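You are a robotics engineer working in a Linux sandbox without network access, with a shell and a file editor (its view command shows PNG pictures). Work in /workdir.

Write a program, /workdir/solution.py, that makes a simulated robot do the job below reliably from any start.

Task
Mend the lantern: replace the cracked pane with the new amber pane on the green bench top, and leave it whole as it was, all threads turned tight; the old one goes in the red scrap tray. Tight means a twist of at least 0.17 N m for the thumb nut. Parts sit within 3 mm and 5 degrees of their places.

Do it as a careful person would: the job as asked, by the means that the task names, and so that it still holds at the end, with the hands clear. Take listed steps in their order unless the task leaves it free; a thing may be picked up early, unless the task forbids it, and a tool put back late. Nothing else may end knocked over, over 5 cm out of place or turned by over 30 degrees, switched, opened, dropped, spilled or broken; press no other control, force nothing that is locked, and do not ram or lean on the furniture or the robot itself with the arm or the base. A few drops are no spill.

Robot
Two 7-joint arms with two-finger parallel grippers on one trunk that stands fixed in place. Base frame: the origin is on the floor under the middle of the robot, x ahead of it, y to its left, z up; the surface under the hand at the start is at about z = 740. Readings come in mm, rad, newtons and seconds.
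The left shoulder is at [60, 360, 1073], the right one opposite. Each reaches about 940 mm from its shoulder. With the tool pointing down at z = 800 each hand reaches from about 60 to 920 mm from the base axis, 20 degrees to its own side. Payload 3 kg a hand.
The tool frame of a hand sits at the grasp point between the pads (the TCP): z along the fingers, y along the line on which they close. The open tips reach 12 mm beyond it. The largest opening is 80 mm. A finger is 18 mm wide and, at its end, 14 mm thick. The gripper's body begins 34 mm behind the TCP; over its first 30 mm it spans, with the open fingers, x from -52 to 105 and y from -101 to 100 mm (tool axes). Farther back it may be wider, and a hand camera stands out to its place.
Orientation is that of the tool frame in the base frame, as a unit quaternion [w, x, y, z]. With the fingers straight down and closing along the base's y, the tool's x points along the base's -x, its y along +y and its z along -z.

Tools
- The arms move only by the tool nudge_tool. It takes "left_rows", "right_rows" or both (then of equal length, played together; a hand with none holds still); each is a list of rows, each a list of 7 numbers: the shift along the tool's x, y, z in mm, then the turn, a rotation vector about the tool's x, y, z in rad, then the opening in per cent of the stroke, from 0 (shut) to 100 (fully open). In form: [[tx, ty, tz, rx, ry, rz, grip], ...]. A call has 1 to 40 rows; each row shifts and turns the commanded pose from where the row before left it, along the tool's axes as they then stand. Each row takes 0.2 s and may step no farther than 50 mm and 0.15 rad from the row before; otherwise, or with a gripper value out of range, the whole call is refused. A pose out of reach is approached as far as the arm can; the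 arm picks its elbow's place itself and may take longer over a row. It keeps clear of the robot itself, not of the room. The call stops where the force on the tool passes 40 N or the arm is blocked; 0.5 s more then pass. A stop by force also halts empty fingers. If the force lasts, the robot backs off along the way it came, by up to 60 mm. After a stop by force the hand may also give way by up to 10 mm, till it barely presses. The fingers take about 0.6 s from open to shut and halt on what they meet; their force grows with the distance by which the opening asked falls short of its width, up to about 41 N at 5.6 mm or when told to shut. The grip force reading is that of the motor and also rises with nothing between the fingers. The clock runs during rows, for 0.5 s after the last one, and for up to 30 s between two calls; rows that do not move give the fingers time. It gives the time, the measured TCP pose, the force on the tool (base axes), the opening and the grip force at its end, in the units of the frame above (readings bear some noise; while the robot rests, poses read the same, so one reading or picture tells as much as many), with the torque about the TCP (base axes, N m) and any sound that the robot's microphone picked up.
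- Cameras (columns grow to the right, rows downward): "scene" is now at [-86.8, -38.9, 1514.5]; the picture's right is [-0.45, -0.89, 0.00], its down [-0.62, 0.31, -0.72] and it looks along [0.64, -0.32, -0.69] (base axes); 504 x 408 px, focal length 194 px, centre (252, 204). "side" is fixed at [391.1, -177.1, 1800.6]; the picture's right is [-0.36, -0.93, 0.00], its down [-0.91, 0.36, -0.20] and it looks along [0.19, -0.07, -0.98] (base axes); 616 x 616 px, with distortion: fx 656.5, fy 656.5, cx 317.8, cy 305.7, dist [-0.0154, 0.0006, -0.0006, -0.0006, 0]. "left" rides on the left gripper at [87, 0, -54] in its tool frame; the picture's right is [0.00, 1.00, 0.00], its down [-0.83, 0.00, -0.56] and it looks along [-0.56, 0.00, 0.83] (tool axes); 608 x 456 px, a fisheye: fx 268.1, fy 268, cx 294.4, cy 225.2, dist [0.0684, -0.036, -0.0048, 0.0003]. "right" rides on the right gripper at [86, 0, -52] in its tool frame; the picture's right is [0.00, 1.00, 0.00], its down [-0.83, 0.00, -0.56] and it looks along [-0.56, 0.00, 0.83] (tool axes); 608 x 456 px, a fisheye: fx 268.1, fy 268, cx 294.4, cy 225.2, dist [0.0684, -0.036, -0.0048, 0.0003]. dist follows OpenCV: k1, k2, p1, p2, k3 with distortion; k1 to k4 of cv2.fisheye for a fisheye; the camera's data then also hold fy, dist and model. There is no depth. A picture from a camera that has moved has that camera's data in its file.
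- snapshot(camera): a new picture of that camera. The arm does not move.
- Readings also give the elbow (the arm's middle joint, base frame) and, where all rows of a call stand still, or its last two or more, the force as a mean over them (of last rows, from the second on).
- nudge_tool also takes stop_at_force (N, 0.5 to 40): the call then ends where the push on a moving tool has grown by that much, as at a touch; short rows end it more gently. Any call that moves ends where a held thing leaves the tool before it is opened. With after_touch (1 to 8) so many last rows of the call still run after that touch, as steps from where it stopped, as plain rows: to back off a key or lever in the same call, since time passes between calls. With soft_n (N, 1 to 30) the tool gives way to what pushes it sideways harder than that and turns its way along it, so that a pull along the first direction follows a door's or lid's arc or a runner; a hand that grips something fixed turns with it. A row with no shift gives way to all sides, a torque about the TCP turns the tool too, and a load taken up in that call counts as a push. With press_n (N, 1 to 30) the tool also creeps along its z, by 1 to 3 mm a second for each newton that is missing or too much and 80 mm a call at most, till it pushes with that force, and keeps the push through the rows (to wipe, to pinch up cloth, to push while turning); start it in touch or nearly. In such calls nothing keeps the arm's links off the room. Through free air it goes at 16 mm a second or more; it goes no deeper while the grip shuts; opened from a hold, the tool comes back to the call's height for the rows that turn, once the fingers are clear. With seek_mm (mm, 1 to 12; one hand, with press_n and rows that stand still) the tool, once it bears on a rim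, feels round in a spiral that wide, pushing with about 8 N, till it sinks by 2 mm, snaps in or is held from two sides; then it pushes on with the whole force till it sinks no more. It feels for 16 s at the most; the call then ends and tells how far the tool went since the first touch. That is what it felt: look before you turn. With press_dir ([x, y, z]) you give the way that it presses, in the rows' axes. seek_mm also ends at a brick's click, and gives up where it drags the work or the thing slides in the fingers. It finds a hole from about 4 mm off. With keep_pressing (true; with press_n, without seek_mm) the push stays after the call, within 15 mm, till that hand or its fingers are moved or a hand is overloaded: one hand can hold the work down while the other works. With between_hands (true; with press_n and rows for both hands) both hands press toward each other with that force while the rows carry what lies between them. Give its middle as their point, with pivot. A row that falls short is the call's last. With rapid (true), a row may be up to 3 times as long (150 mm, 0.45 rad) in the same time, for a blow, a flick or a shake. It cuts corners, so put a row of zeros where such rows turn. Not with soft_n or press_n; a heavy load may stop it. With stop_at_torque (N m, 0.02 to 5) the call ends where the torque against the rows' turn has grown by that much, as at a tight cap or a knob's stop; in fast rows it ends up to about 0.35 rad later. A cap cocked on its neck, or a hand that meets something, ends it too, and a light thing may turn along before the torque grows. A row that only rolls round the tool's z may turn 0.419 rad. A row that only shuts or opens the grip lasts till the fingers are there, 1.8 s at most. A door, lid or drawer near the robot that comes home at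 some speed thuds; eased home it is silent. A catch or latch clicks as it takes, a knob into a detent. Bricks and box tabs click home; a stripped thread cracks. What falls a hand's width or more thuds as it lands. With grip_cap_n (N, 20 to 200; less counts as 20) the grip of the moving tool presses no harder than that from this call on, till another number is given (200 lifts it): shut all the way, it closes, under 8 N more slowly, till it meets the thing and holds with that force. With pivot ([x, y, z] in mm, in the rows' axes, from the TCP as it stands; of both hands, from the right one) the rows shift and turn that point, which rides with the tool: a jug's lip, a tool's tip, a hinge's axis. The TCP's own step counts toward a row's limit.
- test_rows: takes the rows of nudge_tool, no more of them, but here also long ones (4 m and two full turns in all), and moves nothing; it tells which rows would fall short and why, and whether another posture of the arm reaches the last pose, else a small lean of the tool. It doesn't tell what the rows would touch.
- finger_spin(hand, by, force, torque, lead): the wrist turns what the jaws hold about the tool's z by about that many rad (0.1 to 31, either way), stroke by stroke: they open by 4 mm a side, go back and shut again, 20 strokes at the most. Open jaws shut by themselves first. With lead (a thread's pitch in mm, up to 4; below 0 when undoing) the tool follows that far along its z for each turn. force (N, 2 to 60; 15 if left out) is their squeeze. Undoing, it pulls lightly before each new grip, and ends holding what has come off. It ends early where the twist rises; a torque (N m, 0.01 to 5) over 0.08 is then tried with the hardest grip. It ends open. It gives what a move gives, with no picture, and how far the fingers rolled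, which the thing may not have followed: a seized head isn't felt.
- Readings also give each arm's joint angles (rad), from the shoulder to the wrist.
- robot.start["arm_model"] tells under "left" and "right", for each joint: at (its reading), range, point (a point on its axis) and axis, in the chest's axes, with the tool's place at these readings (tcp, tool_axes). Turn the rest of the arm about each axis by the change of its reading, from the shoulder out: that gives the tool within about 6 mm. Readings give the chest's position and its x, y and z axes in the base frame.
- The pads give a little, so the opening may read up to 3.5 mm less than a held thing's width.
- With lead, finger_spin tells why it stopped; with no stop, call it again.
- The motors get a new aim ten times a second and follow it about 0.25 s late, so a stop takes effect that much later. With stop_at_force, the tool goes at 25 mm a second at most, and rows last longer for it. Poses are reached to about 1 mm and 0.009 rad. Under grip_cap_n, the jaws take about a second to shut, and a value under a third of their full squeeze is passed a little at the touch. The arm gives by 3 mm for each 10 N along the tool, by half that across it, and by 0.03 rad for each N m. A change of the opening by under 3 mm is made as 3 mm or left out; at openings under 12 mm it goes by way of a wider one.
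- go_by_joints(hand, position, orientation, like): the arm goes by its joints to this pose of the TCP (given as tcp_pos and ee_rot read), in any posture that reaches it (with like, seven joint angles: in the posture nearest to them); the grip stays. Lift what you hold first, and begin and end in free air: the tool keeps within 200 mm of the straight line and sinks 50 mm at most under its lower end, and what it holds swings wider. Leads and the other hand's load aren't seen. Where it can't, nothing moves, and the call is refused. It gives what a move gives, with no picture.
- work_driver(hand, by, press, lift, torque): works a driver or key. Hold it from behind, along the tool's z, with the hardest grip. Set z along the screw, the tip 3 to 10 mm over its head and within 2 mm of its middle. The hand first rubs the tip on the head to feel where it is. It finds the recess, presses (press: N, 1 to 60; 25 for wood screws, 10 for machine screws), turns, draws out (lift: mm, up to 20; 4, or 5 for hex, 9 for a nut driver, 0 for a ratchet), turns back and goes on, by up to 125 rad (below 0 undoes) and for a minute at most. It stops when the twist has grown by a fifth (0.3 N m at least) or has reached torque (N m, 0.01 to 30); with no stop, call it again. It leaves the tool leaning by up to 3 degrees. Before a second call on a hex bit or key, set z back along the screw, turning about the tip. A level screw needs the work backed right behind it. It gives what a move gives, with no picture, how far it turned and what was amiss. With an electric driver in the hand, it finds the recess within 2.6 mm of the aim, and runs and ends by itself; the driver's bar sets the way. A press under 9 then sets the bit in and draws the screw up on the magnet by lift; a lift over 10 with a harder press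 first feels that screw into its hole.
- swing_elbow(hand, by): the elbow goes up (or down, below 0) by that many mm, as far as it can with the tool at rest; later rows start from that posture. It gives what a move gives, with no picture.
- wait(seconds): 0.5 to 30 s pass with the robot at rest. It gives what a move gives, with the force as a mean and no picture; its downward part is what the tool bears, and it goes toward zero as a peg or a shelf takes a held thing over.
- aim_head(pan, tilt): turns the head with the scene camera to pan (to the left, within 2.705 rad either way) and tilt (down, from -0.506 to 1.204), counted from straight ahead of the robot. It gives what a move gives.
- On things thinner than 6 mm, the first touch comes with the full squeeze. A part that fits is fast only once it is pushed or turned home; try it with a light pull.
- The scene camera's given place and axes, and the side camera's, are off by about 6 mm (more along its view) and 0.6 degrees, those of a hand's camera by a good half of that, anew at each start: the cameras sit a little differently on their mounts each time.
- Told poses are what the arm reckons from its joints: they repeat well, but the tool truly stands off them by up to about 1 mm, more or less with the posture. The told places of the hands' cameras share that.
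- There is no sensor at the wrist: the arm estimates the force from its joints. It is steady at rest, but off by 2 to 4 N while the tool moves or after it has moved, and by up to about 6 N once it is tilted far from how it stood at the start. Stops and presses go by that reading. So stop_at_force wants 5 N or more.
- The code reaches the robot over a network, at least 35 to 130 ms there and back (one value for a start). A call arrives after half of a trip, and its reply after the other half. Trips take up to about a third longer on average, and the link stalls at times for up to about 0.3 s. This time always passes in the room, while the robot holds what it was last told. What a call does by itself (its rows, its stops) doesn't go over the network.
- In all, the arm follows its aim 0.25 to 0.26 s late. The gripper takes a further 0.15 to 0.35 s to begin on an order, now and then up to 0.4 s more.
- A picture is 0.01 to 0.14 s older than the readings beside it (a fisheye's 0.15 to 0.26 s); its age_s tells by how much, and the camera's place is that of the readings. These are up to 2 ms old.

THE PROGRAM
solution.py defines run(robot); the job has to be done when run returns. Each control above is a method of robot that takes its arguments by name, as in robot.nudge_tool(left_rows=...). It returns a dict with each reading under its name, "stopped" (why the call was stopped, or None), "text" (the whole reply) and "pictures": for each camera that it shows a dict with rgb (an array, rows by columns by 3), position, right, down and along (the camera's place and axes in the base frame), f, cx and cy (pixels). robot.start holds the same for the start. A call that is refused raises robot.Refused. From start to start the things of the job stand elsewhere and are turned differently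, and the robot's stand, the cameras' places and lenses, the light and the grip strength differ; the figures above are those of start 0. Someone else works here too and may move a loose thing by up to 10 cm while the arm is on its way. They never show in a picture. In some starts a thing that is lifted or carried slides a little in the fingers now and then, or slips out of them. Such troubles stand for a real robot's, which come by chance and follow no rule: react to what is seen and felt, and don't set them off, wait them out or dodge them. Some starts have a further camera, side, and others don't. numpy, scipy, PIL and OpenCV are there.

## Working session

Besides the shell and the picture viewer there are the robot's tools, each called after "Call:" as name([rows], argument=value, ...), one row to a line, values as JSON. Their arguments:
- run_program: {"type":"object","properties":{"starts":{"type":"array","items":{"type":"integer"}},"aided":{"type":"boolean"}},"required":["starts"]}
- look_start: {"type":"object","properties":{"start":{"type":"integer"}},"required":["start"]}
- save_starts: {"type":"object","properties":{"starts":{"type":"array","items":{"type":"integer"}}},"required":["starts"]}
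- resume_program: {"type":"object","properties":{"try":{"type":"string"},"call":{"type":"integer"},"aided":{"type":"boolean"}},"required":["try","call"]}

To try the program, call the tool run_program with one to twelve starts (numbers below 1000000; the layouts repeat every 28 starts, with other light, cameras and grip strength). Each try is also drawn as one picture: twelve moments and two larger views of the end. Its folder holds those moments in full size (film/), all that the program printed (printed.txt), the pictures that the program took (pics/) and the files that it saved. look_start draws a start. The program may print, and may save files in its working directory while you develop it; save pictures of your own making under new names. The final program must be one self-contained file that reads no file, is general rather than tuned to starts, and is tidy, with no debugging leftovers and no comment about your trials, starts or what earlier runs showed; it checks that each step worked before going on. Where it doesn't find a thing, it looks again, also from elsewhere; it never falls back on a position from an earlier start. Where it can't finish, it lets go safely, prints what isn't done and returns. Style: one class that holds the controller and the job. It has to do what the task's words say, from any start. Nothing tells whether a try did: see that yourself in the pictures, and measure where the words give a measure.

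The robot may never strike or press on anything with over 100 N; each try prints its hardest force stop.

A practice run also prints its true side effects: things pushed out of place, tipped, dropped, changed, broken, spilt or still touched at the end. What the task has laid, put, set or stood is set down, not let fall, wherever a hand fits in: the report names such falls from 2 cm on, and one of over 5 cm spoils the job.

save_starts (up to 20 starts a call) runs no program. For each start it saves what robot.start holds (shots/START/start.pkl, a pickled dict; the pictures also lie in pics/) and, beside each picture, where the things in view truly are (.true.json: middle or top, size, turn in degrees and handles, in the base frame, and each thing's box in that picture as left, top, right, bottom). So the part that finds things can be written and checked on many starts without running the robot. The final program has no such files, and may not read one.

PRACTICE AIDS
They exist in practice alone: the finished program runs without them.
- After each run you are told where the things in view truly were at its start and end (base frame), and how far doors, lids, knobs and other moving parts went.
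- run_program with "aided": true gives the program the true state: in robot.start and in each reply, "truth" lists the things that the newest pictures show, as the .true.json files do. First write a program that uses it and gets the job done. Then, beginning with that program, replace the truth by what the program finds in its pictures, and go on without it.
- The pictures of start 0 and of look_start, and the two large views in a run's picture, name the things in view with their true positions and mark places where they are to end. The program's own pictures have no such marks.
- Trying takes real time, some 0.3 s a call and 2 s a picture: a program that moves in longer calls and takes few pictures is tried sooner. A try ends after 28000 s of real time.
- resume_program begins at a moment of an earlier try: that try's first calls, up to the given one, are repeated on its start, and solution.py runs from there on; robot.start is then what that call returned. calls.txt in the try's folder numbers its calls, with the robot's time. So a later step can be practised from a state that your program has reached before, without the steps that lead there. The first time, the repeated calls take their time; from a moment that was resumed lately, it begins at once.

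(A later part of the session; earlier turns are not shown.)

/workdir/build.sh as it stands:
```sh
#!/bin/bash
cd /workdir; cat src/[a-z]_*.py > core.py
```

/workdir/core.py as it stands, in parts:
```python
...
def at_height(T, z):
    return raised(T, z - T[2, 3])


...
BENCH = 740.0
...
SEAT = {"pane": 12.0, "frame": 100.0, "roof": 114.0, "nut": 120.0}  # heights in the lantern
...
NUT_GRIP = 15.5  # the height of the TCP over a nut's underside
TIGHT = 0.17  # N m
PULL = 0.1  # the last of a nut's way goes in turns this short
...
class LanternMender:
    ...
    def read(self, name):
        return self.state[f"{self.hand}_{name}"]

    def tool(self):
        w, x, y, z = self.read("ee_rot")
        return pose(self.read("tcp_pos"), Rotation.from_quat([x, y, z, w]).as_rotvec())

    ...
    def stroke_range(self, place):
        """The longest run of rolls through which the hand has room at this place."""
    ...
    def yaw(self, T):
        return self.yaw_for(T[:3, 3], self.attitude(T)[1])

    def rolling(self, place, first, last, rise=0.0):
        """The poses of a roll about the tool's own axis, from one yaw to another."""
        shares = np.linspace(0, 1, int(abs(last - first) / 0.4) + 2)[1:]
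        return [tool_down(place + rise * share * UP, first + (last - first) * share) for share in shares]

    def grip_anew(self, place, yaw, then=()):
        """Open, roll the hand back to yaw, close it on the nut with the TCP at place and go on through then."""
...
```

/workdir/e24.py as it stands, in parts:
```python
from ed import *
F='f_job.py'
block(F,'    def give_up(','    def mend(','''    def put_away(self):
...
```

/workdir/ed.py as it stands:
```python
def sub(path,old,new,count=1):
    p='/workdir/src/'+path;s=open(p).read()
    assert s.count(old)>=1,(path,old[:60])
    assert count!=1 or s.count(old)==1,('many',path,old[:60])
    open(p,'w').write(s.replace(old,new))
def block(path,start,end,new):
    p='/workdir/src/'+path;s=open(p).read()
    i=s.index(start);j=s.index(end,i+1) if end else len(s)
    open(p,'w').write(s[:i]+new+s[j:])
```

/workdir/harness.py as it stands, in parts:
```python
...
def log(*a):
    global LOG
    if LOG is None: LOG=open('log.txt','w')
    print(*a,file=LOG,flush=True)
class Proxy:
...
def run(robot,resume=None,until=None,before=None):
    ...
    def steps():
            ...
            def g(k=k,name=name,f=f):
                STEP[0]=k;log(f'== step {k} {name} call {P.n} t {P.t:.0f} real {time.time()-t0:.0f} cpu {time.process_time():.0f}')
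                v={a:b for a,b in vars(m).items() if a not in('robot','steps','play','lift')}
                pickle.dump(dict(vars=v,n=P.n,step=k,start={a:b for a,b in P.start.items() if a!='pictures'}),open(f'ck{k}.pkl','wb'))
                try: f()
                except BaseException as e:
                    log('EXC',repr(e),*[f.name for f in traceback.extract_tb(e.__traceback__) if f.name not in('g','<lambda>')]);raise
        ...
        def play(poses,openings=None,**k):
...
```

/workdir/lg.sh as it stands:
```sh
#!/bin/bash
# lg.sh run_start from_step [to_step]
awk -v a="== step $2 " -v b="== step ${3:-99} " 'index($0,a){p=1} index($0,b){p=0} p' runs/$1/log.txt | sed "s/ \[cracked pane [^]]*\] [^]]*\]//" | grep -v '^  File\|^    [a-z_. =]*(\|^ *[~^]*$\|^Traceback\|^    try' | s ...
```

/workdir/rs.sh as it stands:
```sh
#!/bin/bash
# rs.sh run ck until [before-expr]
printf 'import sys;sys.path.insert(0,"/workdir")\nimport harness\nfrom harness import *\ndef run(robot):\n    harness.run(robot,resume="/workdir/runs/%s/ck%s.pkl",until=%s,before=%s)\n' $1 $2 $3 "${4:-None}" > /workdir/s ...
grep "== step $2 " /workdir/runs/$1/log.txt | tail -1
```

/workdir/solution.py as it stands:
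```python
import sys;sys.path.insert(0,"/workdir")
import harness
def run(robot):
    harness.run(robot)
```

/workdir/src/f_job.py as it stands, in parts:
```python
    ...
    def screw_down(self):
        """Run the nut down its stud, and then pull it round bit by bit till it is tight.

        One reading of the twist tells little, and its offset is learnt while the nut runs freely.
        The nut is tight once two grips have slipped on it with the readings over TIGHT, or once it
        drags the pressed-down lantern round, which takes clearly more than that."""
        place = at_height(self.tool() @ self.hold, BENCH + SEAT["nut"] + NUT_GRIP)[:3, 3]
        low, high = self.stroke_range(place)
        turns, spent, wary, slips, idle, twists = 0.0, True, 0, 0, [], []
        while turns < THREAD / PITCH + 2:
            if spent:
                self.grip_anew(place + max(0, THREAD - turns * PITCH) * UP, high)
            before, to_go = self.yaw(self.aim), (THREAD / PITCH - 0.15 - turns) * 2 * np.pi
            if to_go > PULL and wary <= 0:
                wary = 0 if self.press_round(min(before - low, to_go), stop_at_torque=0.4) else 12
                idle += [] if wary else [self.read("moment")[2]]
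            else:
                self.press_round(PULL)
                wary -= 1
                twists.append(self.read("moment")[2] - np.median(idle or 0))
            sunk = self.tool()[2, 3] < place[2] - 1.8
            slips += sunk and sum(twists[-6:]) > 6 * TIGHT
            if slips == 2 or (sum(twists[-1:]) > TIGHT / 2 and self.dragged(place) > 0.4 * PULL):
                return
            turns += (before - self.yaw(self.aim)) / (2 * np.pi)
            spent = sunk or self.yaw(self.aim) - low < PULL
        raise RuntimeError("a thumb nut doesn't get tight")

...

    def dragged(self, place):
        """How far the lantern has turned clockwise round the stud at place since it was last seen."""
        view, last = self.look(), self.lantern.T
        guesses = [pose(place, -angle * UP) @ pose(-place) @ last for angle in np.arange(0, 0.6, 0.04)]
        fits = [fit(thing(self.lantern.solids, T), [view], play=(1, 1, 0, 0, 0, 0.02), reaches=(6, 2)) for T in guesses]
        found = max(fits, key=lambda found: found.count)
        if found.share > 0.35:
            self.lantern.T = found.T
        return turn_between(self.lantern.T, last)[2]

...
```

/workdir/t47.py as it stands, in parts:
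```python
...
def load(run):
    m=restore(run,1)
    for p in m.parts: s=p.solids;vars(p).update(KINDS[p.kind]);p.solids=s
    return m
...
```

```bash
cd /workdir && f(){ W=210 ./lg.sh $1 $2 $(($2+1)) | grep -v "^ >\|fit \|snap\|hold" | sed "s/{'stop_at_torque': 0.4, 'press_n': 10}/ST/; s/{'press_n': 10}/P/; s/ q7//" | tail -$3; echo; }; f 055_start122 10 14; f 056_start124 9 20; f 056_start124 10 12
```

```text
  #440 [821] 4 {'press_n': 10, 'stop_at_torque': 0.4} p[676.5, 314.2, 877.2] F[-3.7, 2.5, 9.2] Mz-0.09 w23.7 0.208
  #441 [824] 7  p[676.6, 313.7, 876.7] F[0.2, 0.1, -0.6] Mz-0.06 w35.8 1.452
  #442 [825] 2  p[676.7, 313.5, 875.7] F[1.2, 0.9, 0.3] Mz-0.06 w24.1 1.457
  #443 [826] 4 {'press_n': 10, 'stop_at_torque': 0.4} p[676.7, 313.9, 875.6] F[-3.8, 3.7, 10.0] Mz-0.06 w24.1 0.211
  #444 [829] 7  p[676.6, 313.7, 876.4] F[1.3, -0.7, 0.4] Mz-0.07 w36.1 1.463
  #445 [830] 2  p[676.2, 312.7, 875.5] F[0.0, 0.3, 0.3] Mz0.13 w24.1 1.461
  #446 [831] 1 {'press_n': 10, 'stop_at_torque': 0.4} p[677.0, 312.4, 875.5] F[1.1, 0.9, 8.4] Mz0.14 w24.1 1.178
  #447 [832] 1 P p[677.3, 312.3, 875.5] F[0.5, -0.8, 9.1] Mz-0.05 w24.1 1.082
  #448 [833] 1 P p[677.7, 312.1, 875.5] F[-0.5, -0.5, 8.8] Mz-0.13 w24.1 0.99
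  #449 [834] 1 P p[677.9, 311.9, 875.5] F[-1.4, -0.2, 11.3] Mz-0.03 w24.1 0.894
  #450 [834] 1 P p[678.1, 311.7, 875.5] F[3.5, -0.7, 7.6] Mz0.07 w24.1 0.801
 < dragged 0.180 10/0.11 12/0.14 17/0.21 27/0.36 59/0.79 50/0.68 [-17.0]
  #452 [837] 1  p[678.1, 311.7, 875.5] F[-1.1, 0.0, 0.5] Mz0.07 w36.1 0.801
  #453 [839] 6  p[675.9, 312.5, 905.3] F[0.7, 0.7, 0.0] Mz-0.14 w36.1 0.805

  #247 [519] 12 {'press_n': 10, 'stop_at_torque': 0.4} p[518.3, 230.3, 876.6] F[0.8, -0.2, 9.1] Mz0.19 w23.8 -3.011
  #248 [523] 15  p[516.3, 230.8, 876.4] F[-0.4, 0.2, -0.7] Mz0.24 w35.8 1.559
  #249 [524] 2  p[516.9, 230.8, 876.6] F[-0.2, 1.1, -1.1] Mz0.16 w24.0 1.553
  #250 [528] 11 {'press_n': 10, 'stop_at_torque': 0.4} p[516.3, 230.2, 875.8] F[-5.1, -3.1, 10.5] Mz0.21 w24.0 -2.573
  #251 [528] 1 P p[516.4, 230.3, 875.8] F[-5.0, 0.4, 10.5] Mz0.15 w24.0 -2.667
  #252 [529] 1 P p[516.4, 230.4, 875.7] F[-5.7, 1.3, 11.9] Mz0.05 w24.0 -2.765
  #253 [530] 1 P p[516.5, 230.4, 875.7] F[-4.7, -0.1, 10.2] Mz0.01 w24.0 -2.861
  #254 [531] 1 P p[516.5, 230.5, 875.7] F[-1.6, 2.3, 8.5] Mz0.09 w24.0 -2.962
  #255 [535] 15  p[517.0, 230.7, 877.8] F[-1.6, -0.5, 0.9] Mz0.01 w36.0 1.562
  #256 [536] 2  p[517.1, 230.7, 875.8] F[-1.0, -0.8, 0.8] Mz0.23 w24.2 1.555
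  #257 [537] 1 P p[517.1, 230.6, 875.8] F[-2.7, 0.6, 8.4] Mz0.13 w24.2 1.464
  #258 [538] 1 P p[517.1, 230.6, 875.8] F[-2.3, -2.4, 9.7] Mz0.03 w24.2 1.361
  #259 [539] 1 P p[517.2, 230.6, 875.8] F[-2.7, -2.0, 9.4] Mz-0.05 w24.2 1.267
  #260 [540] 1 P p[517.2, 230.6, 875.7] F[-3.5, -2.3, 10.0] Mz0.04 w24.2 1.164
  #261 [540] 1 P p[517.2, 230.6, 875.7] F[-3.6, -1.1, 10.3] Mz0.15 w24.2 1.07
  #262 [541] 1 P p[517.3, 230.6, 875.7] F[-3.6, -1.6, 10.5] Mz0.2 w24.2 0.967
  #263 [542] 1 P p[517.3, 230.6, 875.7] F[-3.1, -3.1, 9.7] Mz0.34 w24.2 0.869
 < dragged 0.052 332/0.68 394/0.81 393/0.81 239/0.50 80/0.18 68/0.16 [-45.0]
  #265 [544] 1  p[517.3, 230.6, 875.7] F[-1.0, -1.5, 0.6] Mz0.36 w36.2 0.871
  #266 [546] 6  p[516.9, 231.5, 907.0] F[-0.2, 0.2, 0.6] Mz-0.02 w36.2 0.853

  #295 [616] 2  p[663.4, 231.3, 879.1] F[1.7, 1.2, 3.8] Mz0.24 w24.0 1.485
  #296 [620] 12 {'press_n': 10, 'stop_at_torque': 0.4} p[662.6, 232.1, 878.0] F[-5.1, 1.7, 8.3] Mz0.28 w24.0 -2.793
  #297 [624] 15  p[663.5, 231.5, 879.9] F[-1.3, -0.1, 0.7] Mz0.03 w36.0 1.485
  #298 [626] 2  p[662.6, 231.2, 876.8] F[-0.8, -0.9, 1.8] Mz-0.04 w24.0 1.477
  #299 [633] 12 {'press_n': 10, 'stop_at_torque': 0.4} p[665.3, 230.5, 875.9] F[5.4, -1.9, 7.7] Mz0.23 w24.0 -2.789
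  #300 [636] 15  p[662.2, 231.0, 877.3] F[0.0, -0.4, 0.9] Mz0.16 w36.0 1.475
  #301 [638] 2  p[663.3, 230.3, 875.7] F[1.6, -1.7, 0.9] Mz0.12 w24.0 1.478
  #302 [641] 11 {'press_n': 10, 'stop_at_torque': 0.4} p[662.6, 230.1, 875.1] F[-4.9, -0.4, 11.6] Mz0.07 w24.0 -2.379
  #303 [642] 1 P p[662.7, 230.2, 875.1] F[-5.3, 1.1, 9.9] Mz0.3 w24.0 -2.473
 < dragged 0.046 354/0.76 353/0.76 350/0.75 104/0.23 85/0.19 87/0.19 [-47.0]
  #305 [644] 1  p[662.6, 230.4, 875.1] F[1.1, 0.8, 1.2] Mz0.21 w36.0 -2.475
  #306 [646] 6  p[663.3, 230.3, 905.9] F[-0.6, -0.2, -0.2] Mz0.14 w36.0 -2.503
```

```bash
cd /workdir && head -50 tw.py; echo ------; head -50 tw2.py; ls runs | head -70 | tr '\n' ' '; python - <<'EOF'
import pickle
f=open('runs/056_start124/fits.pkl','rb');R=[]
while True:
    try: R.append(pickle.load(f))
    except EOFError: break
for t in R[-1]['truth']: print(t)
EOF
```

```text
import sys,re,glob,numpy as np
rows=[]
for d in sys.argv[1:]:
  for f in sorted(glob.glob(f'/workdir/runs/{d}_*/log.txt')):
    for blk in open(f).read().split(' > screw_down')[1:]:
        blk=blk.split(' > let_go')[0]
        idle=[];pulls=[];dr=[];turn=0;q=None;stops=0
        for l in blk.split('\n'):
            m=re.search(r'Mz(\S+) w(\S+) q7 (\S+)',l)
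            if m:
                mz,w,q7=map(float,m.groups())
                if 'press_n' in l:
                    turn+=abs(q7-q)
                    if 'stop_at_torque' in l:
                        if 'torque' in l.split('q7')[1]: stops+=1
                        else: idle.append(mz)
                    else: pulls.append(mz)
                q=q7
            m=re.search(r'< dragged (\S+)',l)
            if m: dr.append(float(m.group(1)))
        if not pulls: continue
        base=np.mean(idle+pulls[:-4]);rows.append((pulls[-3:]-base))
        print(f.split('/')[-2],f'turns {turn/2/np.pi:.2f} stops {stops} pulls {len(pulls)} idle {np.median(idle or 0):.2f} base {base:.2f} sd {np.std(pulls[:-4]):.2f} last',np.round(pulls[-3:]-base,2),'drag',dr[-3:],'max other',max(np.abs(dr[:-2]),default=0))
print(np.mean([r for r in rows if len(r)==3],0))
------
import sys,re,glob,numpy as np,cv2
ims=[]
for d in sys.argv[1:]:
  for f in sorted(glob.glob(f'/workdir/runs/{d}*/log.txt')):
    for blk in open(f).read().split(' > screw_down')[1:]:
        blk=blk.split(' > let_go')[0]
        idle=[];pulls=[];dr=[];z=[];re_=[]
        for l in blk.split('\n'):
            m=re.search(r'p\[(.*?)\].*Mz(\S+) w(\S+) q7 (\S+)',l)
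            if m:
                mz=float(m.group(2))
                if 'press_n' in l:
                    if 'stop_at_torque' in l: idle.append(mz)
                    else: pulls.append(mz);z.append(float(m.group(1).split(',')[2]))
                elif pulls: re_.append(len(pulls))
            m=re.search(r'< dragged (\S+)',l)
            if m: dr.append(float(m.group(1)))
        if not pulls or len(ims)>=12: continue
        im=np.full((200,380,3),255,np.uint8);P=lambda v:np.array([[10+6*i,150-180*y] for i,y in enumerate(v)]).astype(np.int32)
        for y,c in((0,(0,0,0)),(.17,(0,160,0)),(.5,(180,180,180))): cv2.line(im,(0,int(150-180*y)),(380,int(150-180*y)),c)
        for r in re_: cv2.line(im,(7+6*r,0),(7+6*r,200),(150,150,150))
        for v,c in((np.array(pulls)-np.median(idle),(0,0,255)),(np.array(dr)*5,(255,0,0)),((np.array(z)-875)/5,(200,150,0))): cv2.polylines(im,[P(v)],False,c,1,cv2.LINE_AA)
        cv2.putText(im,f.split('/')[-2],(5,14),0,.45,(0,0,0));ims.append(im)
while len(ims)%3: ims.append(ims[0]*0)
cv2.imwrite('/workdir/my/m.png',np.vstack([np.hstack(ims[i:i+3]) for i in range(0,len(ims),3)])[...,::-1])
003_start0 004_start0 005_start0 006_start0 007_start0 008_start0 009_start0 009_start15 009_start18 009_start20 009_start23 009_start24 009_start4 009_start9 010_start0 011_start0 012_start0 013_start0 014_start0 015_start0 016_start0 017_start0 018_start0 019_start0 020_start0 021_start0 021_start9 022_start0 023_start12 023_start3 023_start9 024_start12 024_start22 024_start3 024_start9 025_start7 026_start12 026_start3 027_start12 027_start3 028_start0 029_start0 029_start12 029_start3 029_start9 030_start0 030_start20 030_start24 030_start9 031_start9 032_start0 032_start20 032_start24 032_start9 033_start0 033_start1 033_start2 033_start20 033_start24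 033_start9 034_start10 034_start11 034_start13 034_start14 034_start16 034_start17 034_start19 034_start21 034_start25 034_start5 {'name': 'white lantern', 'centre': [592.0, 233.0, 807.0], 'size': [136.0, 136.0, 134.0], 'yaw': -47.0, 'tilt': 0, 'foot_top_z': [740.0, 874.0]}
{'name': 'amber pane', 'centre': [630.0, 268.0, 795.0], 'size': [93.0, 5.0, 87.0], 'yaw': -47.0, 'tilt': 0, 'foot_top_z': [752.0, 839.0]}
{'name': 'amber pane', 'centre': [556.0, 271.0, 795.0], 'size': [93.0, 5.0, 87.0], 'yaw': 43.0, 'tilt': 0, 'foot_top_z': [752.0, 839.0]}
{'name': 'amber pane', 'centre': [626.0, 194.0, 795.0], 'size': [93.0, 5.0, 87.0], 'yaw': 43.0, 'tilt': 0, 'foot_top_z': [752.0, 839.0]}
{'name': 'amber pane', 'centre': [553.0, 197.0, 795.0], 'size': [93.0, 5.0, 87.0], 'yaw': -47.0, 'tilt': 0, 'foot_top_z': [752.0, 839.0]}
{'name': 'lantern frame', 'centre': [591.0, 233.0, 847.0], 'size': [128.0, 128.0, 14.0], 'yaw': -47.0, 'tilt': 0, 'foot_top_z': [840.0, 854.0]}
{'name': 'lantern roof', 'centre': [591.0, 233.0, 878.0], 'size': [128.0, 128.0, 48.0], 'yaw': -47.0, 'tilt': 0, 'foot_top_z': [854.0, 902.0]}
{'name': 'thumb nut', 'centre': [518.0, 236.0, 871.0], 'size': [25.0, 25.0, 22.0], 'yaw': 117.0, 'tilt': 0, 'foot_top_z': [860.0, 882.0]}
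{'name': 'thumb nut', 'centre': [665.0, 230.0, 871.0], 'size': [25.0, 25.0, 22.0], 'yaw': 139.0, 'tilt': 0, 'foot_top_z': [860.0, 882.0]}
{'name': 'cracked pane', 'centre': [729.0, 26.0, 746.0], 'size': [93.0, 5.0, 87.0], 'yaw': -26.0, 'tilt': 90, 'foot_top_z': [744.0, 749.0]}
{'name': 'red scrap tray', 'top': [730.0, 26.0, 744.0], 'size': [160.0, 140.0], 'yaw': -41.0}
{'name': 'leaflet', 'centre': [679.0, 485.0, 885.0], 'size': [420.0, 136.0, 290.0], 'yaw': -59.0, 'tilt': 0, 'foot_top_z': [740.0, 1030.0]}
{'name': 'red scrap tray', 'centre': [730.0, 26.0, 752.0], 'size': [170.0, 150.0, 25.0], 'yaw': -41.0, 'tilt': 0, 'foot_top_z': [740.0, 765.0]}
```

```bash
cd /workdir && cat > twist.py <<'EOF'
import sys;sys.path.insert(0,"/workdir")
import harness
from harness import *
def probe(extra=((10,6),(18,6),(18,6))):
  def before(m):
    P=m.robot;p0=m.press_round;s0=m.screw_down
    def state(tag):
        o=P.r.snapshot(camera=m.hand);P.n+=1;P.snaps+=1;T=o['truth'];c=m.tool()[:3,3]
        n=min([t for t in T if 'nut' in t['name']],key=lambda t:np.linalg.norm(t['centre']-c));L=[t for t in T if t['name']=='white lantern'][0]
        log(f"@ {tag} hand {np.degrees(m.yaw(m.tool())):.0f} nut {n['yaw']:.0f} lan {L['yaw']:.0f} rel {(n['yaw']-L['yaw'])%360:.0f} nz {n['centre'][2]:.0f} z {c[2]:.1f} Mz {m.read('moment')[2]} Fz {m.read('contact_force')[2]}")
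    def press_round(angle,**k):
        r=p0(angle,**k);state(f'{angle:.1f} {r}');return r
    def screw_down():
        place=at_height(m.tool()@m.hold,BENCH+SEAT['nut']+NUT_GRIP)[:3,3];low,high=m.stroke_range(place)
        state('start');s0();log('@ EXIT')
        for f,n in extra:
            m.grip_anew(place,high);state('regrip')
            for _ in range(n):
                y=m.yaw(m.aim);m.play(m.rolling(m.aim[:3,3],y,y-PULL),press_n=f);state(f'P{f}')
    m.press_round=press_round;m.screw_down=screw_down
  return before
EOF
./rs.sh 055_start122 10 10 'twist.probe()'; sed -i 's/^import harness/import harness,twist/' solution.py; cat solution.py
```

```text
== step 10 screw on the second nut call 351 t 661 real 738 cpu 44
import sys;sys.path.insert(0,"/workdir")
import harness,twist
from harness import *
def run(robot):
    harness.run(robot,resume="/workdir/runs/055_start122/ck10.pkl",until=10,before=twist.probe())
```

Call:
resume_program(try="055_start122", call=351, aided=true)

```text
start 122: the program crashed; ended at 661 s after 0 calls; force stops 0; side effects: none; picture: runs/057_start122/film.png
truly, at the start (base frame, mm): white lantern middle [616.0, 270.0, 807.0], turned -9.0 degrees; amber pane middle [565.0, 278.0, 795.0], turned 81.0 degrees; amber pane middle [866.0, 11.0, 791.0], turned -45.0 degrees; lantern frame middle [616.0, 270.0, 847.0], turned -9.0 degrees; lantern roof middle [616.0, 270.0, 878.0], turned -9.0 degrees; thumb nut middle [557.0, 227.0, 871.0], turned -9.0 degrees; thumb nut middle [676.0, 313.0, 871.0], turned -9.0 degrees; cracked pane middle [608.0, 219.0, 795.0], turned -9.0 degrees; red scrap tray top [772.0, -61.0, 744.0], turned 120.0 degrees; light switch rocker middle [520.0, 732.0, 1193.0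], turned to 7.0 degrees (shut -7.0, open 7.0); leaflet middle [700.0, 452.0, 885.0], turned -44.0 degrees; red scrap tray middle [772.0, -61.0, 752.0], turned 120.0 degrees
truly, at the end (base frame, mm): white lantern middle [619.0, 270.0, 807.0], turned -7.0 degrees; amber pane middle [567.0, 277.0, 795.0], turned 83.0 degrees; amber pane middle [612.0, 218.0, 795.0], turned -7.0 degrees; lantern frame middle [619.0, 270.0, 847.0], turned -7.0 degrees; lantern roof middle [619.0, 270.0, 878.0], turned -7.0 degrees; thumb nut middle [560.0, 225.0, 871.0], turned 128.0 degrees; thumb nut middle [481.0, 182.0, 751.0], turned 133.0 degrees; cracked pane middle [765.0, -65.0, 746.0], turned -60.0 degrees; red scrap tray top [768.0, -63.0, 744.0], turned 120.0 degrees; leaflet middle [700.0, 452.0, 885.0], turned -44.0 degrees; red scrap tray middle [768.0, -63.0, 752.0], turned 120.0 degrees
truly, parts that move: light switch rocker turns from -7 (shut) to 7 (open) degrees: 7 at the start, 7 to 7 on the way, 7 at the end
Traceback (most recent call last):
  File "solution.py", line 5, in run
    harness.run(robot,resume="/workdir/runs/055_start122/ck10.pkl",until=10,before=twist.probe())
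    ~~~~~~~~~~~^^^^^^^^^^^^^^^^^^^^^^^^^^^^^^^^^^^^^^^^^^^^^^^^^^^^^^^^^^^^^^^^^^^^^^^^^^^^^^^^^^
  File "/workdir/harness.py", line 139, in run
    m.mend()
    ~~~~~~^^
  File "/workdir/core.py", line 1623, in mend
    self.persist(step)
    ~~~~~~~~~~~~^^^^^^
  File "/workdir/core.py", line 1531, in persist
    return step()
  File "/workdir/harness.py", line 132, in g
    pickle.dump(dict(vars=v,n=P.n,step=k,start={a:b for a,b in P.start.items() if a!='pictures'}),open(f'ck{k}.pkl','wb'))
    ~~~~~~~~~~~^^^^^^^^^^^^^^^^^^^^^^^^^^^^^^^^^^^^^^^^^^^^^^^^^^^^^^^^^^^^^^^^^^^^^^^^^^^^^^^^^^^^^^^^^^^^^^^^^^^^^^^^^^^
AttributeError: Can't get local object 'probe.<locals>.before.<locals>.press_round'
```

```bash
cd /workdir && sed -i "s/if a not in('robot','steps','play','lift')}/if a!='robot' and not callable(b)}/" harness.py
```

```text
(no output)
```

Call:
resume_program(try="055_start122", call=351, aided=true)

```text
start 122: the program ran to its end; ended at 868 s after 178 calls; force stops 0; side effects: none; picture: runs/058_start122/film.png
truly, at the start (base frame, mm): white lantern middle [616.0, 270.0, 807.0], turned -9.0 degrees; amber pane middle [565.0, 278.0, 795.0], turned 81.0 degrees; amber pane middle [866.0, 11.0, 791.0], turned -45.0 degrees; lantern frame middle [616.0, 270.0, 847.0], turned -9.0 degrees; lantern roof middle [616.0, 270.0, 878.0], turned -9.0 degrees; thumb nut middle [557.0, 227.0, 871.0], turned -9.0 degrees; thumb nut middle [676.0, 313.0, 871.0], turned -9.0 degrees; cracked pane middle [608.0, 219.0, 795.0], turned -9.0 degrees; red scrap tray top [772.0, -61.0, 744.0], turned 120.0 degrees; light switch rocker middle [520.0, 732.0, 1193.0], turned to 7.0 degrees (shut -7.0, open 7.0); leaflet middle [700.0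, 452.0, 885.0], turned -44.0 degrees; red scrap tray middle [772.0, -61.0, 752.0], turned 120.0 degrees
truly, at the end (base frame, mm): white lantern middle [611.0, 284.0, 807.0], turned -19.0 degrees; amber pane middle [561.0, 300.0, 795.0], turned 71.0 degrees; amber pane middle [592.0, 234.0, 795.0], turned -19.0 degrees; lantern frame middle [611.0, 284.0, 847.0], turned -19.0 degrees; lantern roof middle [611.0, 284.0, 878.0], turned -19.0 degrees; thumb nut middle [544.0, 252.0, 871.0], turned 116.0 degrees; thumb nut middle [677.0, 315.0, 871.0], turned 123.0 degrees; cracked pane middle [765.0, -65.0, 746.0], turned -60.0 degrees; red scrap tray top [768.0, -63.0, 744.0], turned 120.0 degrees; leaflet middle [700.0, 452.0, 885.0], turned -44.0 degrees; red scrap tray middle [768.0, -63.0, 752.0], turned 120.0 degrees
truly, parts that move: light switch rocker turns from -7 (shut) to 7 (open) degrees: 7 at the start, 7 to 7 on the way, 7 at the end
The lantern is mended.
```

```bash
cd /workdir && grep "^@\|dragged" runs/058_start122/log.txt | tail -60 | cut -c1-90
```

```text
@ start hand 201 nut 162 lan -7 rel 169 nz 877 z 880.0 Mz 0.08 Fz 2.4
@ 1.3 True hand 187 nut 85 lan -7 rel 92 nz 877 z 881.1 Mz -0.21 Fz 8.7
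@ 1.3 True hand 187 nut 7 lan -7 rel 14 nz 876 z 881.3 Mz 0.03 Fz 9.2
@ 1.3 True hand 187 nut -70 lan -7 rel 297 nz 876 z 880.7 Mz -0.08 Fz 7.7
@ 1.3 True hand 187 nut -148 lan -7 rel 219 nz 876 z 880.4 Mz -0.01 Fz 9.8
@ 1.3 True hand 187 nut 135 lan -7 rel 142 nz 876 z 880.2 Mz -0.06 Fz 10.1
@ 1.3 True hand 187 nut 58 lan -8 rel 66 nz 876 z 880.5 Mz 0.02 Fz 7.8
@ 1.3 True hand 187 nut -20 lan -9 rel 349 nz 875 z 879.6 Mz -0.07 Fz 10.8
@ 1.3 True hand 187 nut -98 lan -8 rel 270 nz 875 z 879.6 Mz 0.07 Fz 9.2
@ 1.3 True hand 187 nut -175 lan -8 rel 193 nz 875 z 879.3 Mz -0.23 Fz 8.9
@ 1.3 True hand 187 nut 109 lan -9 rel 118 nz 875 z 879.7 Mz 0.02 Fz 10.0
@ 1.3 True hand 187 nut 30 lan -9 rel 39 nz 875 z 879.1 Mz 0.07 Fz 10.3
@ 1.3 True hand 187 nut -47 lan -9 rel 322 nz 874 z 878.7 Mz -0.11 Fz 8.4
@ 1.3 True hand 187 nut -125 lan -10 rel 245 nz 874 z 878.8 Mz -0.09 Fz 9.2
@ 1.3 True hand 187 nut 158 lan -10 rel 168 nz 874 z 878.2 Mz -0.09 Fz 9.8
@ 1.3 True hand 187 nut 80 lan -11 rel 91 nz 874 z 878.0 Mz 0.0 Fz 8.4
@ 1.3 True hand 187 nut 2 lan -12 rel 14 nz 873 z 878.4 Mz 0.01 Fz 9.6
@ 1.3 True hand 187 nut -74 lan -12 rel 298 nz 873 z 878.3 Mz -0.05 Fz 9.9
@ 1.3 True hand 187 nut -152 lan -12 rel 220 nz 873 z 877.5 Mz -0.08 Fz 9.6
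@ 1.3 True hand 187 nut 131 lan -14 rel 145 nz 873 z 877.3 Mz -0.1 Fz 10.9
@ 1.3 True hand 187 nut 62 lan -14 rel 76 nz 873 z 877.7 Mz -0.14 Fz 9.2
@ 1.3 True hand 187 nut -13 lan -16 rel 3 nz 872 z 879.1 Mz -0.12 Fz 10.8
@ 1.3 True hand 187 nut -95 lan -16 rel 281 nz 872 z 876.5 Mz 0.08 Fz 8.5
@ 1.3 True hand 187 nut -172 lan -17 rel 205 nz 872 z 877.0 Mz -0.08 Fz 8.9
@ 1.3 True hand 187 nut 112 lan -17 rel 129 nz 872 z 877.4 Mz -0.02 Fz 9.8
@ 1.3 True hand 187 nut 34 lan -18 rel 52 nz 872 z 876.8 Mz -0.04 Fz 8.9
@ 1.3 True hand 187 nut -43 lan -19 rel 336 nz 871 z 875.6 Mz -0.05 Fz 7.7
@ 1.3 True hand 187 nut -120 lan -19 rel 259 nz 871 z 875.7 Mz -0.04 Fz 7.7
@ 0.3 True hand 247 nut -137 lan -19 rel 242 nz 871 z 875.8 Mz -0.06 Fz 7.7
@ 0.1 True hand 241 nut -143 lan -19 rel 236 nz 871 z 875.8 Mz -0.1 Fz 9.7
@ 0.1 True hand 235 nut -149 lan -19 rel 230 nz 871 z 875.7 Mz 0.06 Fz 9.1
 < dragged 0.202 6/0.08 7/0.10 0/0.00 2/0.04 14/0.25 52/0.95 [-19.0]
@ EXIT
@ regrip hand 264 nut -149 lan -19 rel 230 nz 871 z 876.3 Mz -0.04 Fz 1.3
@ P10 hand 258 nut -155 lan -19 rel 224 nz 871 z 876.3 Mz -0.05 Fz 6.6
@ P10 hand 253 nut -161 lan -19 rel 218 nz 871 z 876.3 Mz -0.05 Fz 7.8
@ P10 hand 247 nut -167 lan -19 rel 212 nz 871 z 876.2 Mz -0.02 Fz 10.9
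@ P10 hand 241 nut -172 lan -19 rel 207 nz 871 z 876.2 Mz -0.17 Fz 11.4
@ P10 hand 236 nut -178 lan -19 rel 201 nz 871 z 876.2 Mz 0.03 Fz 8.5
@ P10 hand 230 nut 176 lan -19 rel 195 nz 871 z 876.2 Mz -0.05 Fz 9.4
@ regrip hand 264 nut 176 lan -19 rel 195 nz 871 z 875.0 Mz -0.01 Fz 0.0
@ P18 hand 259 nut 171 lan -19 rel 190 nz 871 z 875.0 Mz -0.03 Fz 10.5
@ P18 hand 253 nut 165 lan -19 rel 184 nz 871 z 874.9 Mz -0.05 Fz 15.3
@ P18 hand 247 nut 160 lan -19 rel 179 nz 871 z 874.9 Mz 0.0 Fz 18.8
@ P18 hand 242 nut 154 lan -19 rel 173 nz 871 z 874.9 Mz -0.1 Fz 18.1
@ P18 hand 236 nut 148 lan -19 rel 167 nz 871 z 874.9 Mz 0.08 Fz 18.7
@ P18 hand 230 nut 142 lan -19 rel 161 nz 871 z 874.9 Mz 0.1 Fz 17.3
@ regrip hand 264 nut 143 lan -19 rel 162 nz 871 z 875.8 Mz -0.03 Fz 1.1
@ P18 hand 259 nut 138 lan -19 rel 157 nz 871 z 875.5 Mz -0.17 Fz 12.6
@ P18 hand 253 nut 135 lan -19 rel 154 nz 871 z 875.1 Mz 0.24 Fz 14.2
@ P18 hand 247 nut 131 lan -19 rel 150 nz 871 z 875.0 Mz 0.07 Fz 18.3
@ P18 hand 242 nut 130 lan -19 rel 149 nz 871 z 874.2 Mz 0.07 Fz 16.0
@ P18 hand 236 nut 128 lan -19 rel 147 nz 871 z 873.7 Mz 0.26 Fz 16.4
@ P18 hand 231 nut 123 lan -19 rel 142 nz 871 z 873.6 Mz 0.29 Fz 17.0
```

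```bash
cd /workdir && cat > e25.py <<'EOF'
from ed import *
F='f_job.py'
sub(F,'''            if slips == 2 or (sum(twists[-1:]) > TIGHT / 2 and self.dragged(place) > 0.4 * PULL):
                return
''','''            if slips == 2 or (sum(twists[-1:]) > TIGHT / 2 and self.drags_lantern(place)):
                return
''')
sub(F,'''self.yaw(self.aim) - low < PULL
''','''self.yaw(self.aim) - low < 2 * PULL
''')
sub(F,'''    def dragged(self, place):''','''    def drags_lantern(self, place):
        """Whether the lantern has turned, and turns on with one more pull; it also creeps while a nut runs freely."""
        if self.dragged(place) < 0.4 * PULL:
            return False
        self.press_round(PULL)
        return self.dragged(place) > 0.4 * PULL

    def dragged(self, place):''')
EOF
python e25.py && ./build.sh && sed -i "s/r=p0(angle,\*\*k);state(f'{angle:.1f} {r}');return r/r=p0(angle,**k)\n        if angle<.11: state('pull')\n        return r/" twist.py && cat > solution.py <<'EOF'
import sys;sys.path.insert(0,"/workdir")
import harness,twist
def run(robot):
    harness.run(robot,before=twist.probe(((18,5),)))
EOF
cp solution.py probe.py
```

```text
(no output)
```

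Call:
run_program(starts=[140,141,142,143,144,145,150,152], aided=true)

```text
start 140: the program ran to its end; ended at 934 s after 583 calls; force stops 0; side effects: none; picture: runs/059_start140/film.png
truly, at the start (base frame, mm): white lantern middle [621.0, -303.0, 807.0], turned -50.0 degrees; amber pane middle [588.0, -264.0, 795.0], turned 40.0 degrees; amber pane middle [620.0, -505.0, 791.0], turned -90.0 degrees; lantern frame middle [621.0, -303.0, 847.0], turned -50.0 degrees; lantern roof middle [621.0, -303.0, 878.0], turned -50.0 degrees; thumb nut middle [548.0, -297.0, 871.0], turned -50.0 degrees; thumb nut middle [695.0, -309.0, 871.0], turned -50.0 degrees; cracked pane middle [582.0, -337.0, 795.0], turned -50.0 degrees; red scrap tray top [480.0, -520.0, 744.0], turned -90.0 degrees; red scrap tray middle [480.0, -520.0, 752.0], turned -90.0 degrees
truly, at the end (base frame, mm): white lantern middle [629.0, -289.0, 807.0], turned -58.0 degrees; amber pane middle [600.0, -245.0, 795.0], turned 33.0 degrees; amber pane middle [584.0, -317.0, 795.0], turned -57.0 degrees; lantern frame middle [629.0, -289.0, 847.0], turned -57.0 degrees; lantern roof middle [629.0, -289.0, 878.0], turned -57.0 degrees; thumb nut middle [557.0, -273.0, 871.0], turned -32.0 degrees; thumb nut middle [700.0, -305.0, 871.0], turned 175.0 degrees; cracked pane middle [479.0, -522.0, 746.0], turned -14.0 degrees; red scrap tray top [480.0, -520.0, 744.0], turned -90.0 degrees; red scrap tray middle [480.0, -520.0, 752.0], turned -90.0 degrees
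The lantern is mended.

start 141: the program ran to its end; ended at 751 s after 492 calls; force stops 0; side effects: none; picture: runs/059_start141/film.png
truly, at the start (base frame, mm): white lantern middle [561.0, -233.0, 807.0], turned -142.0 degrees; amber pane middle [602.0, -200.0, 795.0], turned -52.0 degrees; amber pane middle [520.0, -265.0, 795.0], turned -52.0 degrees; amber pane middle [620.0, -555.0, 791.0], turned -90.0 degrees; lantern frame middle [561.0, -233.0, 847.0], turned -142.0 degrees; lantern roof middle [561.0, -233.0, 878.0], turned -142.0 degrees; thumb nut middle [569.0, -160.0, 871.0], turned -142.0 degrees; thumb nut middle [552.0, -306.0, 871.0], turned -142.0 degrees; cracked pane middle [528.0, -192.0, 795.0], turned -142.0 degrees; red scrap tray top [480.0, -570.0, 744.0], turned -90.0 degrees; red scrap tray middle [480.0, -570.0, 752.0], turned -90.0 degrees; leaflet middle [772.0, -77.0, 885.0], turned -89.0 degrees
truly, at the end (base frame, mm): white lantern middle [556.0, -231.0, 807.0], turned -143.0 degrees; amber pane middle [597.0, -200.0, 795.0], turned -53.0 degrees; amber pane middle [515.0, -262.0, 795.0], turned -53.0 degrees; amber pane middle [524.0, -190.0, 795.0], turned 37.0 degrees; lantern frame middle [555.0, -231.0, 847.0], turned -143.0 degrees; lantern roof middle [555.0, -231.0, 878.0], turned -143.0 degrees; thumb nut middle [566.0, -158.0, 871.0], turned -140.0 degrees; thumb nut middle [546.0, -304.0, 871.0], turned -87.0 degrees; cracked pane middle [480.0, -566.0, 746.0], turned 164.0 degrees; red scrap tray top [480.0, -570.0, 744.0], turned -90.0 degrees
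The lantern is mended.

start 142: the program ran to its end; ended at 753 s after 469 calls; force stops 0; side effects: none; picture: runs/059_start142/film.png
truly, at the start (base frame, mm): white lantern middle [512.0, -215.0, 807.0], turned -75.0 degrees; amber pane middle [498.0, -165.0, 795.0], turned 15.0 degrees; amber pane middle [525.0, -266.0, 795.0], turned 15.0 degrees; amber pane middle [620.0, -555.0, 791.0], turned -90.0 degrees; lantern frame middle [512.0, -215.0, 847.0], turned -75.0 degrees; lantern roof middle [512.0, -215.0, 878.0], turned -75.0 degrees; thumb nut middle [448.0, -178.0, 871.0], turned -75.0 degrees; thumb nut middle [575.0, -252.0, 871.0], turned -75.0 degrees; cracked pane middle [461.0, -229.0, 795.0], turned -75.0 degrees; red scrap tray top [477.0, -440.0, 744.0], turned 138.0 degrees; red scrap tray middle [477.0, -440.0, 752.0], turned 138.0 degrees; leaflet middle [712.0, -220.0, 885.0], turned -85.0 degrees
truly, at the end (base frame, mm): white lantern middle [507.0, -223.0, 807.0], turned -99.0 degrees; amber pane middle [515.0, -172.0, 795.0], turned -9.0 degrees; amber pane middle [499.0, -275.0, 795.0], turned -9.0 degrees; amber pane middle [455.0, -215.0, 795.0], turned -99.0 degrees; lantern frame middle [507.0, -223.0, 847.0], turned -99.0 degrees; lantern roof middle [507.0, -223.0, 878.0], turned -99.0 degrees; thumb nut middle [464.0, -164.0, 871.0], turned -96.0 degrees; thumb nut middle [550.0, -283.0, 871.0], turned -81.0 degrees; cracked pane middle [472.0, -448.0, 746.0], turned -27.0 degrees; red scrap tray top [475.0, -444.0, 744.0], turned 138.0 degrees; red scrap tray middle [475.0, -444.0, 752.0], turned 138.0 degrees
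The lantern is mended.

start 143: the program ran to its end; ended at 743 s after 452 calls; force stops 0; side effects: none; picture: runs/059_start143/film.png
truly, at the start (base frame, mm): white lantern middle [443.0, -189.0, 807.0], turned -93.0 degrees; amber pane middle [495.0, -192.0, 795.0], turned -93.0 degrees; amber pane middle [446.0, -137.0, 795.0], turned -3.0 degrees; amber pane middle [441.0, -241.0, 795.0], turned -3.0 degrees; amber pane middle [520.0, -605.0, 791.0], turned -90.0 degrees; lantern frame middle [443.0, -189.0, 847.0], turned -93.0 degrees; lantern roof middle [443.0, -189.0, 878.0], turned -93.0 degrees; thumb nut middle [394.0, -135.0, 871.0], turned -93.0 degrees; thumb nut middle [493.0, -244.0, 871.0], turned -93.0 degrees; cracked pane middle [391.0, -187.0, 795.0], turned -93.0 degrees; red scrap tray top [502.0, -452.0, 744.0], turned 9.0 degrees; red scrap tray middle [502.0, -452.0, 752.0], turned 9.0 degrees
truly, at the end (base frame, mm): white lantern middle [443.0, -189.0, 807.0], turned -94.0 degrees; amber pane middle [495.0, -192.0, 795.0], turned -94.0 degrees; amber pane middle [447.0, -137.0, 795.0], turned -4.0 degrees; amber pane middle [440.0, -241.0, 795.0], turned -4.0 degrees; amber pane middle [392.0, -186.0, 795.0], turned 86.0 degrees; lantern frame middle [444.0, -189.0, 847.0], turned -94.0 degrees; lantern roof middle [444.0, -189.0, 878.0], turned -94.0 degrees; thumb nut middle [395.0, -133.0, 871.0], turned -129.0 degrees; thumb nut middle [492.0, -244.0, 871.0], turned -93.0 degrees; cracked pane middle [502.0, -442.0, 746.0], turned 174.0 degrees; red scrap tray top [503.0, -446.0, 744.0], turned 8.0 degrees; red scrap tray middle [503.0, -446.0, 752.0], turned 8.0 degrees
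The lantern is mended.

start 144: the program ran to its end; ended at 789 s after 472 calls; force stops 0; side effects: none; picture: runs/059_start144/film.png
truly, at the start (base frame, mm): white lantern middle [613.0, 298.0, 807.0], turned -113.0 degrees; amber pane middle [593.0, 250.0, 795.0], turned -23.0 degrees; amber pane middle [866.0, 81.0, 791.0], turned -45.0 degrees; lantern frame middle [613.0, 298.0, 847.0], turned -113.0 degrees; lantern roof middle [613.0, 298.0, 878.0], turned -113.0 degrees; thumb nut middle [585.0, 366.0, 871.0], turned -113.0 degrees; thumb nut middle [641.0, 230.0, 871.0], turned -113.0 degrees; cracked pane middle [565.0, 318.0, 795.0], turned -113.0 degrees; red scrap tray top [742.0, 50.0, 744.0], turned -133.0 degrees; red scrap tray middle [742.0, 50.0, 752.0], turned -133.0 degrees; leaflet middle [742.0, 419.0, 885.0], turned -46.0 degrees
truly, at the end (base frame, mm): white lantern middle [615.0, 297.0, 807.0], turned -114.0 degrees; amber pane middle [594.0, 249.0, 795.0], turned -24.0 degrees; amber pane middle [568.0, 318.0, 795.0], turned -114.0 degrees; lantern frame middle [615.0, 297.0, 847.0], turned -114.0 degrees; lantern roof middle [616.0, 297.0, 878.0], turned -114.0 degrees; thumb nut middle [589.0, 366.0, 871.0], turned -34.0 degrees; thumb nut middle [642.0, 229.0, 871.0], turned -22.0 degrees; cracked pane middle [742.0, 49.0, 746.0], turned -28.0 degrees; red scrap tray top [742.0, 50.0, 744.0], turned -133.0 degrees
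The lantern is mended.

start 145: the program ran to its end; ended at 762 s after 491 calls; force stops 0; side effects: none; picture: runs/059_start145/film.png
truly, at the start (base frame, mm): white lantern middle [610.0, 149.0, 807.0], turned -65.0 degrees; amber pane middle [588.0, 196.0, 795.0], turned 25.0 degrees; amber pane middle [632.0, 101.0, 795.0], turned 25.0 degrees; amber pane middle [866.0, -60.0, 791.0], turned -45.0 degrees; lantern frame middle [610.0, 149.0, 847.0], turned -65.0 degrees; lantern roof middle [610.0, 149.0, 878.0], turned -65.0 degrees; thumb nut middle [541.0, 174.0, 871.0], turned -65.0 degrees; thumb nut middle [679.0, 123.0, 871.0], turned -65.0 degrees; cracked pane middle [563.0, 127.0, 795.0], turned -65.0 degrees; red scrap tray top [694.0, -102.0, 744.0], turned 130.0 degrees; leaflet middle [682.0, 389.0, 885.0], turned -41.0 degrees; red scrap tray middle [694.0, -102.0, 752.0], turned 130.0 degrees; light switch rocker middle [520.0, 662.0, 1193.0], turned to 7.0 degrees (shut -7.0, open 7.0)
truly, at the end (base frame, mm): white lantern middle [617.0, 153.0, 807.0], turned -88.0 degrees; amber pane middle [619.0, 101.0, 795.0], turned 2.0 degrees; amber pane middle [565.0, 151.0, 795.0], turned -88.0 degrees; lantern frame middle [617.0, 153.0, 847.0], turned -87.0 degrees; lantern roof middle [618.0, 153.0, 878.0], turned -87.0 degrees; thumb nut middle [563.0, 203.0, 871.0], turned 15.0 degrees; thumb nut middle [671.0, 103.0, 871.0], turned 32.0 degrees; cracked pane middle [688.0, -108.0, 746.0], turned -50.0 degrees; red scrap tray top [690.0, -105.0, 744.0], turned 130.0 degrees; leaflet middle [682.0, 389.0, 885.0], turned -41.0 degrees
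truly, parts that move: light switch rocker turns from -7 (shut) to 7 (open) degrees: 7 at the start, 7 to 7 on the way, 7 at the end
The lantern is mended.

start 150: the program ran to its end; ended at 925 s after 634 calls; force stops 0; side effects: none; picture: runs/059_start150/film.png
truly, at the start (base frame, mm): white lantern middle [616.0, 270.0, 807.0], turned -9.0 degrees; amber pane middle [565.0, 278.0, 795.0], turned 81.0 degrees; amber pane middle [866.0, 11.0, 791.0], turned -45.0 degrees; lantern frame middle [616.0, 270.0, 847.0], turned -9.0 degrees; lantern roof middle [616.0, 270.0, 878.0], turned -9.0 degrees; thumb nut middle [557.0, 227.0, 871.0], turned -9.0 degrees; thumb nut middle [676.0, 313.0, 871.0], turned -9.0 degrees; cracked pane middle [608.0, 219.0, 795.0], turned -9.0 degrees; red scrap tray top [772.0, -61.0, 744.0], turned 120.0 degrees; leaflet middle [700.0, 452.0, 885.0], turned -44.0 degrees; red scrap tray middle [772.0, -61.0, 752.0], turned 120.0 degrees
truly, at the end (base frame, mm): white lantern middle [623.0, 281.0, 807.0], turned -36.0 degrees; amber pane middle [580.0, 311.0, 795.0], turned 54.0 degrees; amber pane middle [592.0, 238.0, 795.0], turned -36.0 degrees; lantern frame middle [623.0, 280.0, 847.0], turned -36.0 degrees; lantern roof middle [623.0, 281.0, 878.0], turned -36.0 degrees; thumb nut middle [550.0, 269.0, 871.0], turned 89.0 degrees; thumb nut middle [695.0, 292.0, 871.0], turned 109.0 degrees; cracked pane middle [765.0, -64.0, 746.0], turned -60.0 degrees; red scrap tray top [768.0, -63.0, 744.0], turned 120.0 degrees; light switch rocker middle [520.0, 732.0, 1193.0], turned to 7.0 degrees (shut -7.0, open 7.0)
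truly, parts that move: light switch rocker turns from -7 (shut) to 7 (open) degrees: 7 at the start, 7 to 7 on the way, 7 at the end
The lantern is mended.

start 152: the program ran to its end; ended at 832 s after 540 calls; force stops 0; side effects: none; picture: runs/059_start152/film.png
truly, at the start (base frame, mm): white lantern middle [594.0, 235.0, 807.0], turned -45.0 degrees; amber pane middle [557.0, 272.0, 795.0], turned 45.0 degrees; amber pane middle [630.0, 198.0, 795.0], turned 45.0 degrees; amber pane middle [866.0, 81.0, 791.0], turned -45.0 degrees; lantern frame middle [594.0, 235.0, 847.0], turned -45.0 degrees; lantern roof middle [594.0, 235.0, 878.0], turned -45.0 degrees; thumb nut middle [520.0, 235.0, 871.0], turned -45.0 degrees; thumb nut middle [667.0, 235.0, 871.0], turned -45.0 degrees; cracked pane middle [557.0, 198.0, 795.0], turned -45.0 degrees; red scrap tray top [733.0, 30.0, 744.0], turned -41.0 degrees; leaflet middle [679.0, 485.0, 885.0], turned -59.0 degrees; red scrap tray middle [733.0, 30.0, 752.0], turned -41.0 degrees
truly, at the end (base frame, mm): white lantern middle [594.0, 237.0, 807.0], turned -47.0 degrees; amber pane middle [558.0, 275.0, 795.0], turned 43.0 degrees; amber pane middle [629.0, 199.0, 795.0], turned 43.0 degrees; amber pane middle [556.0, 201.0, 795.0], turned -47.0 degrees; lantern frame middle [594.0, 237.0, 847.0], turned -46.0 degrees; lantern roof middle [594.0, 237.0, 878.0], turned -46.0 degrees; thumb nut middle [520.0, 239.0, 871.0], turned 131.0 degrees; thumb nut middle [667.0, 234.0, 871.0], turned 101.0 degrees; cracked pane middle [736.0, 40.0, 746.0], turned -26.0 degrees; red scrap tray top [733.0, 30.0, 744.0], turned -41.0 degrees; leaflet middle [679.0, 485.0, 885.0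], turned -59.0 degrees
The lantern is mended.
```

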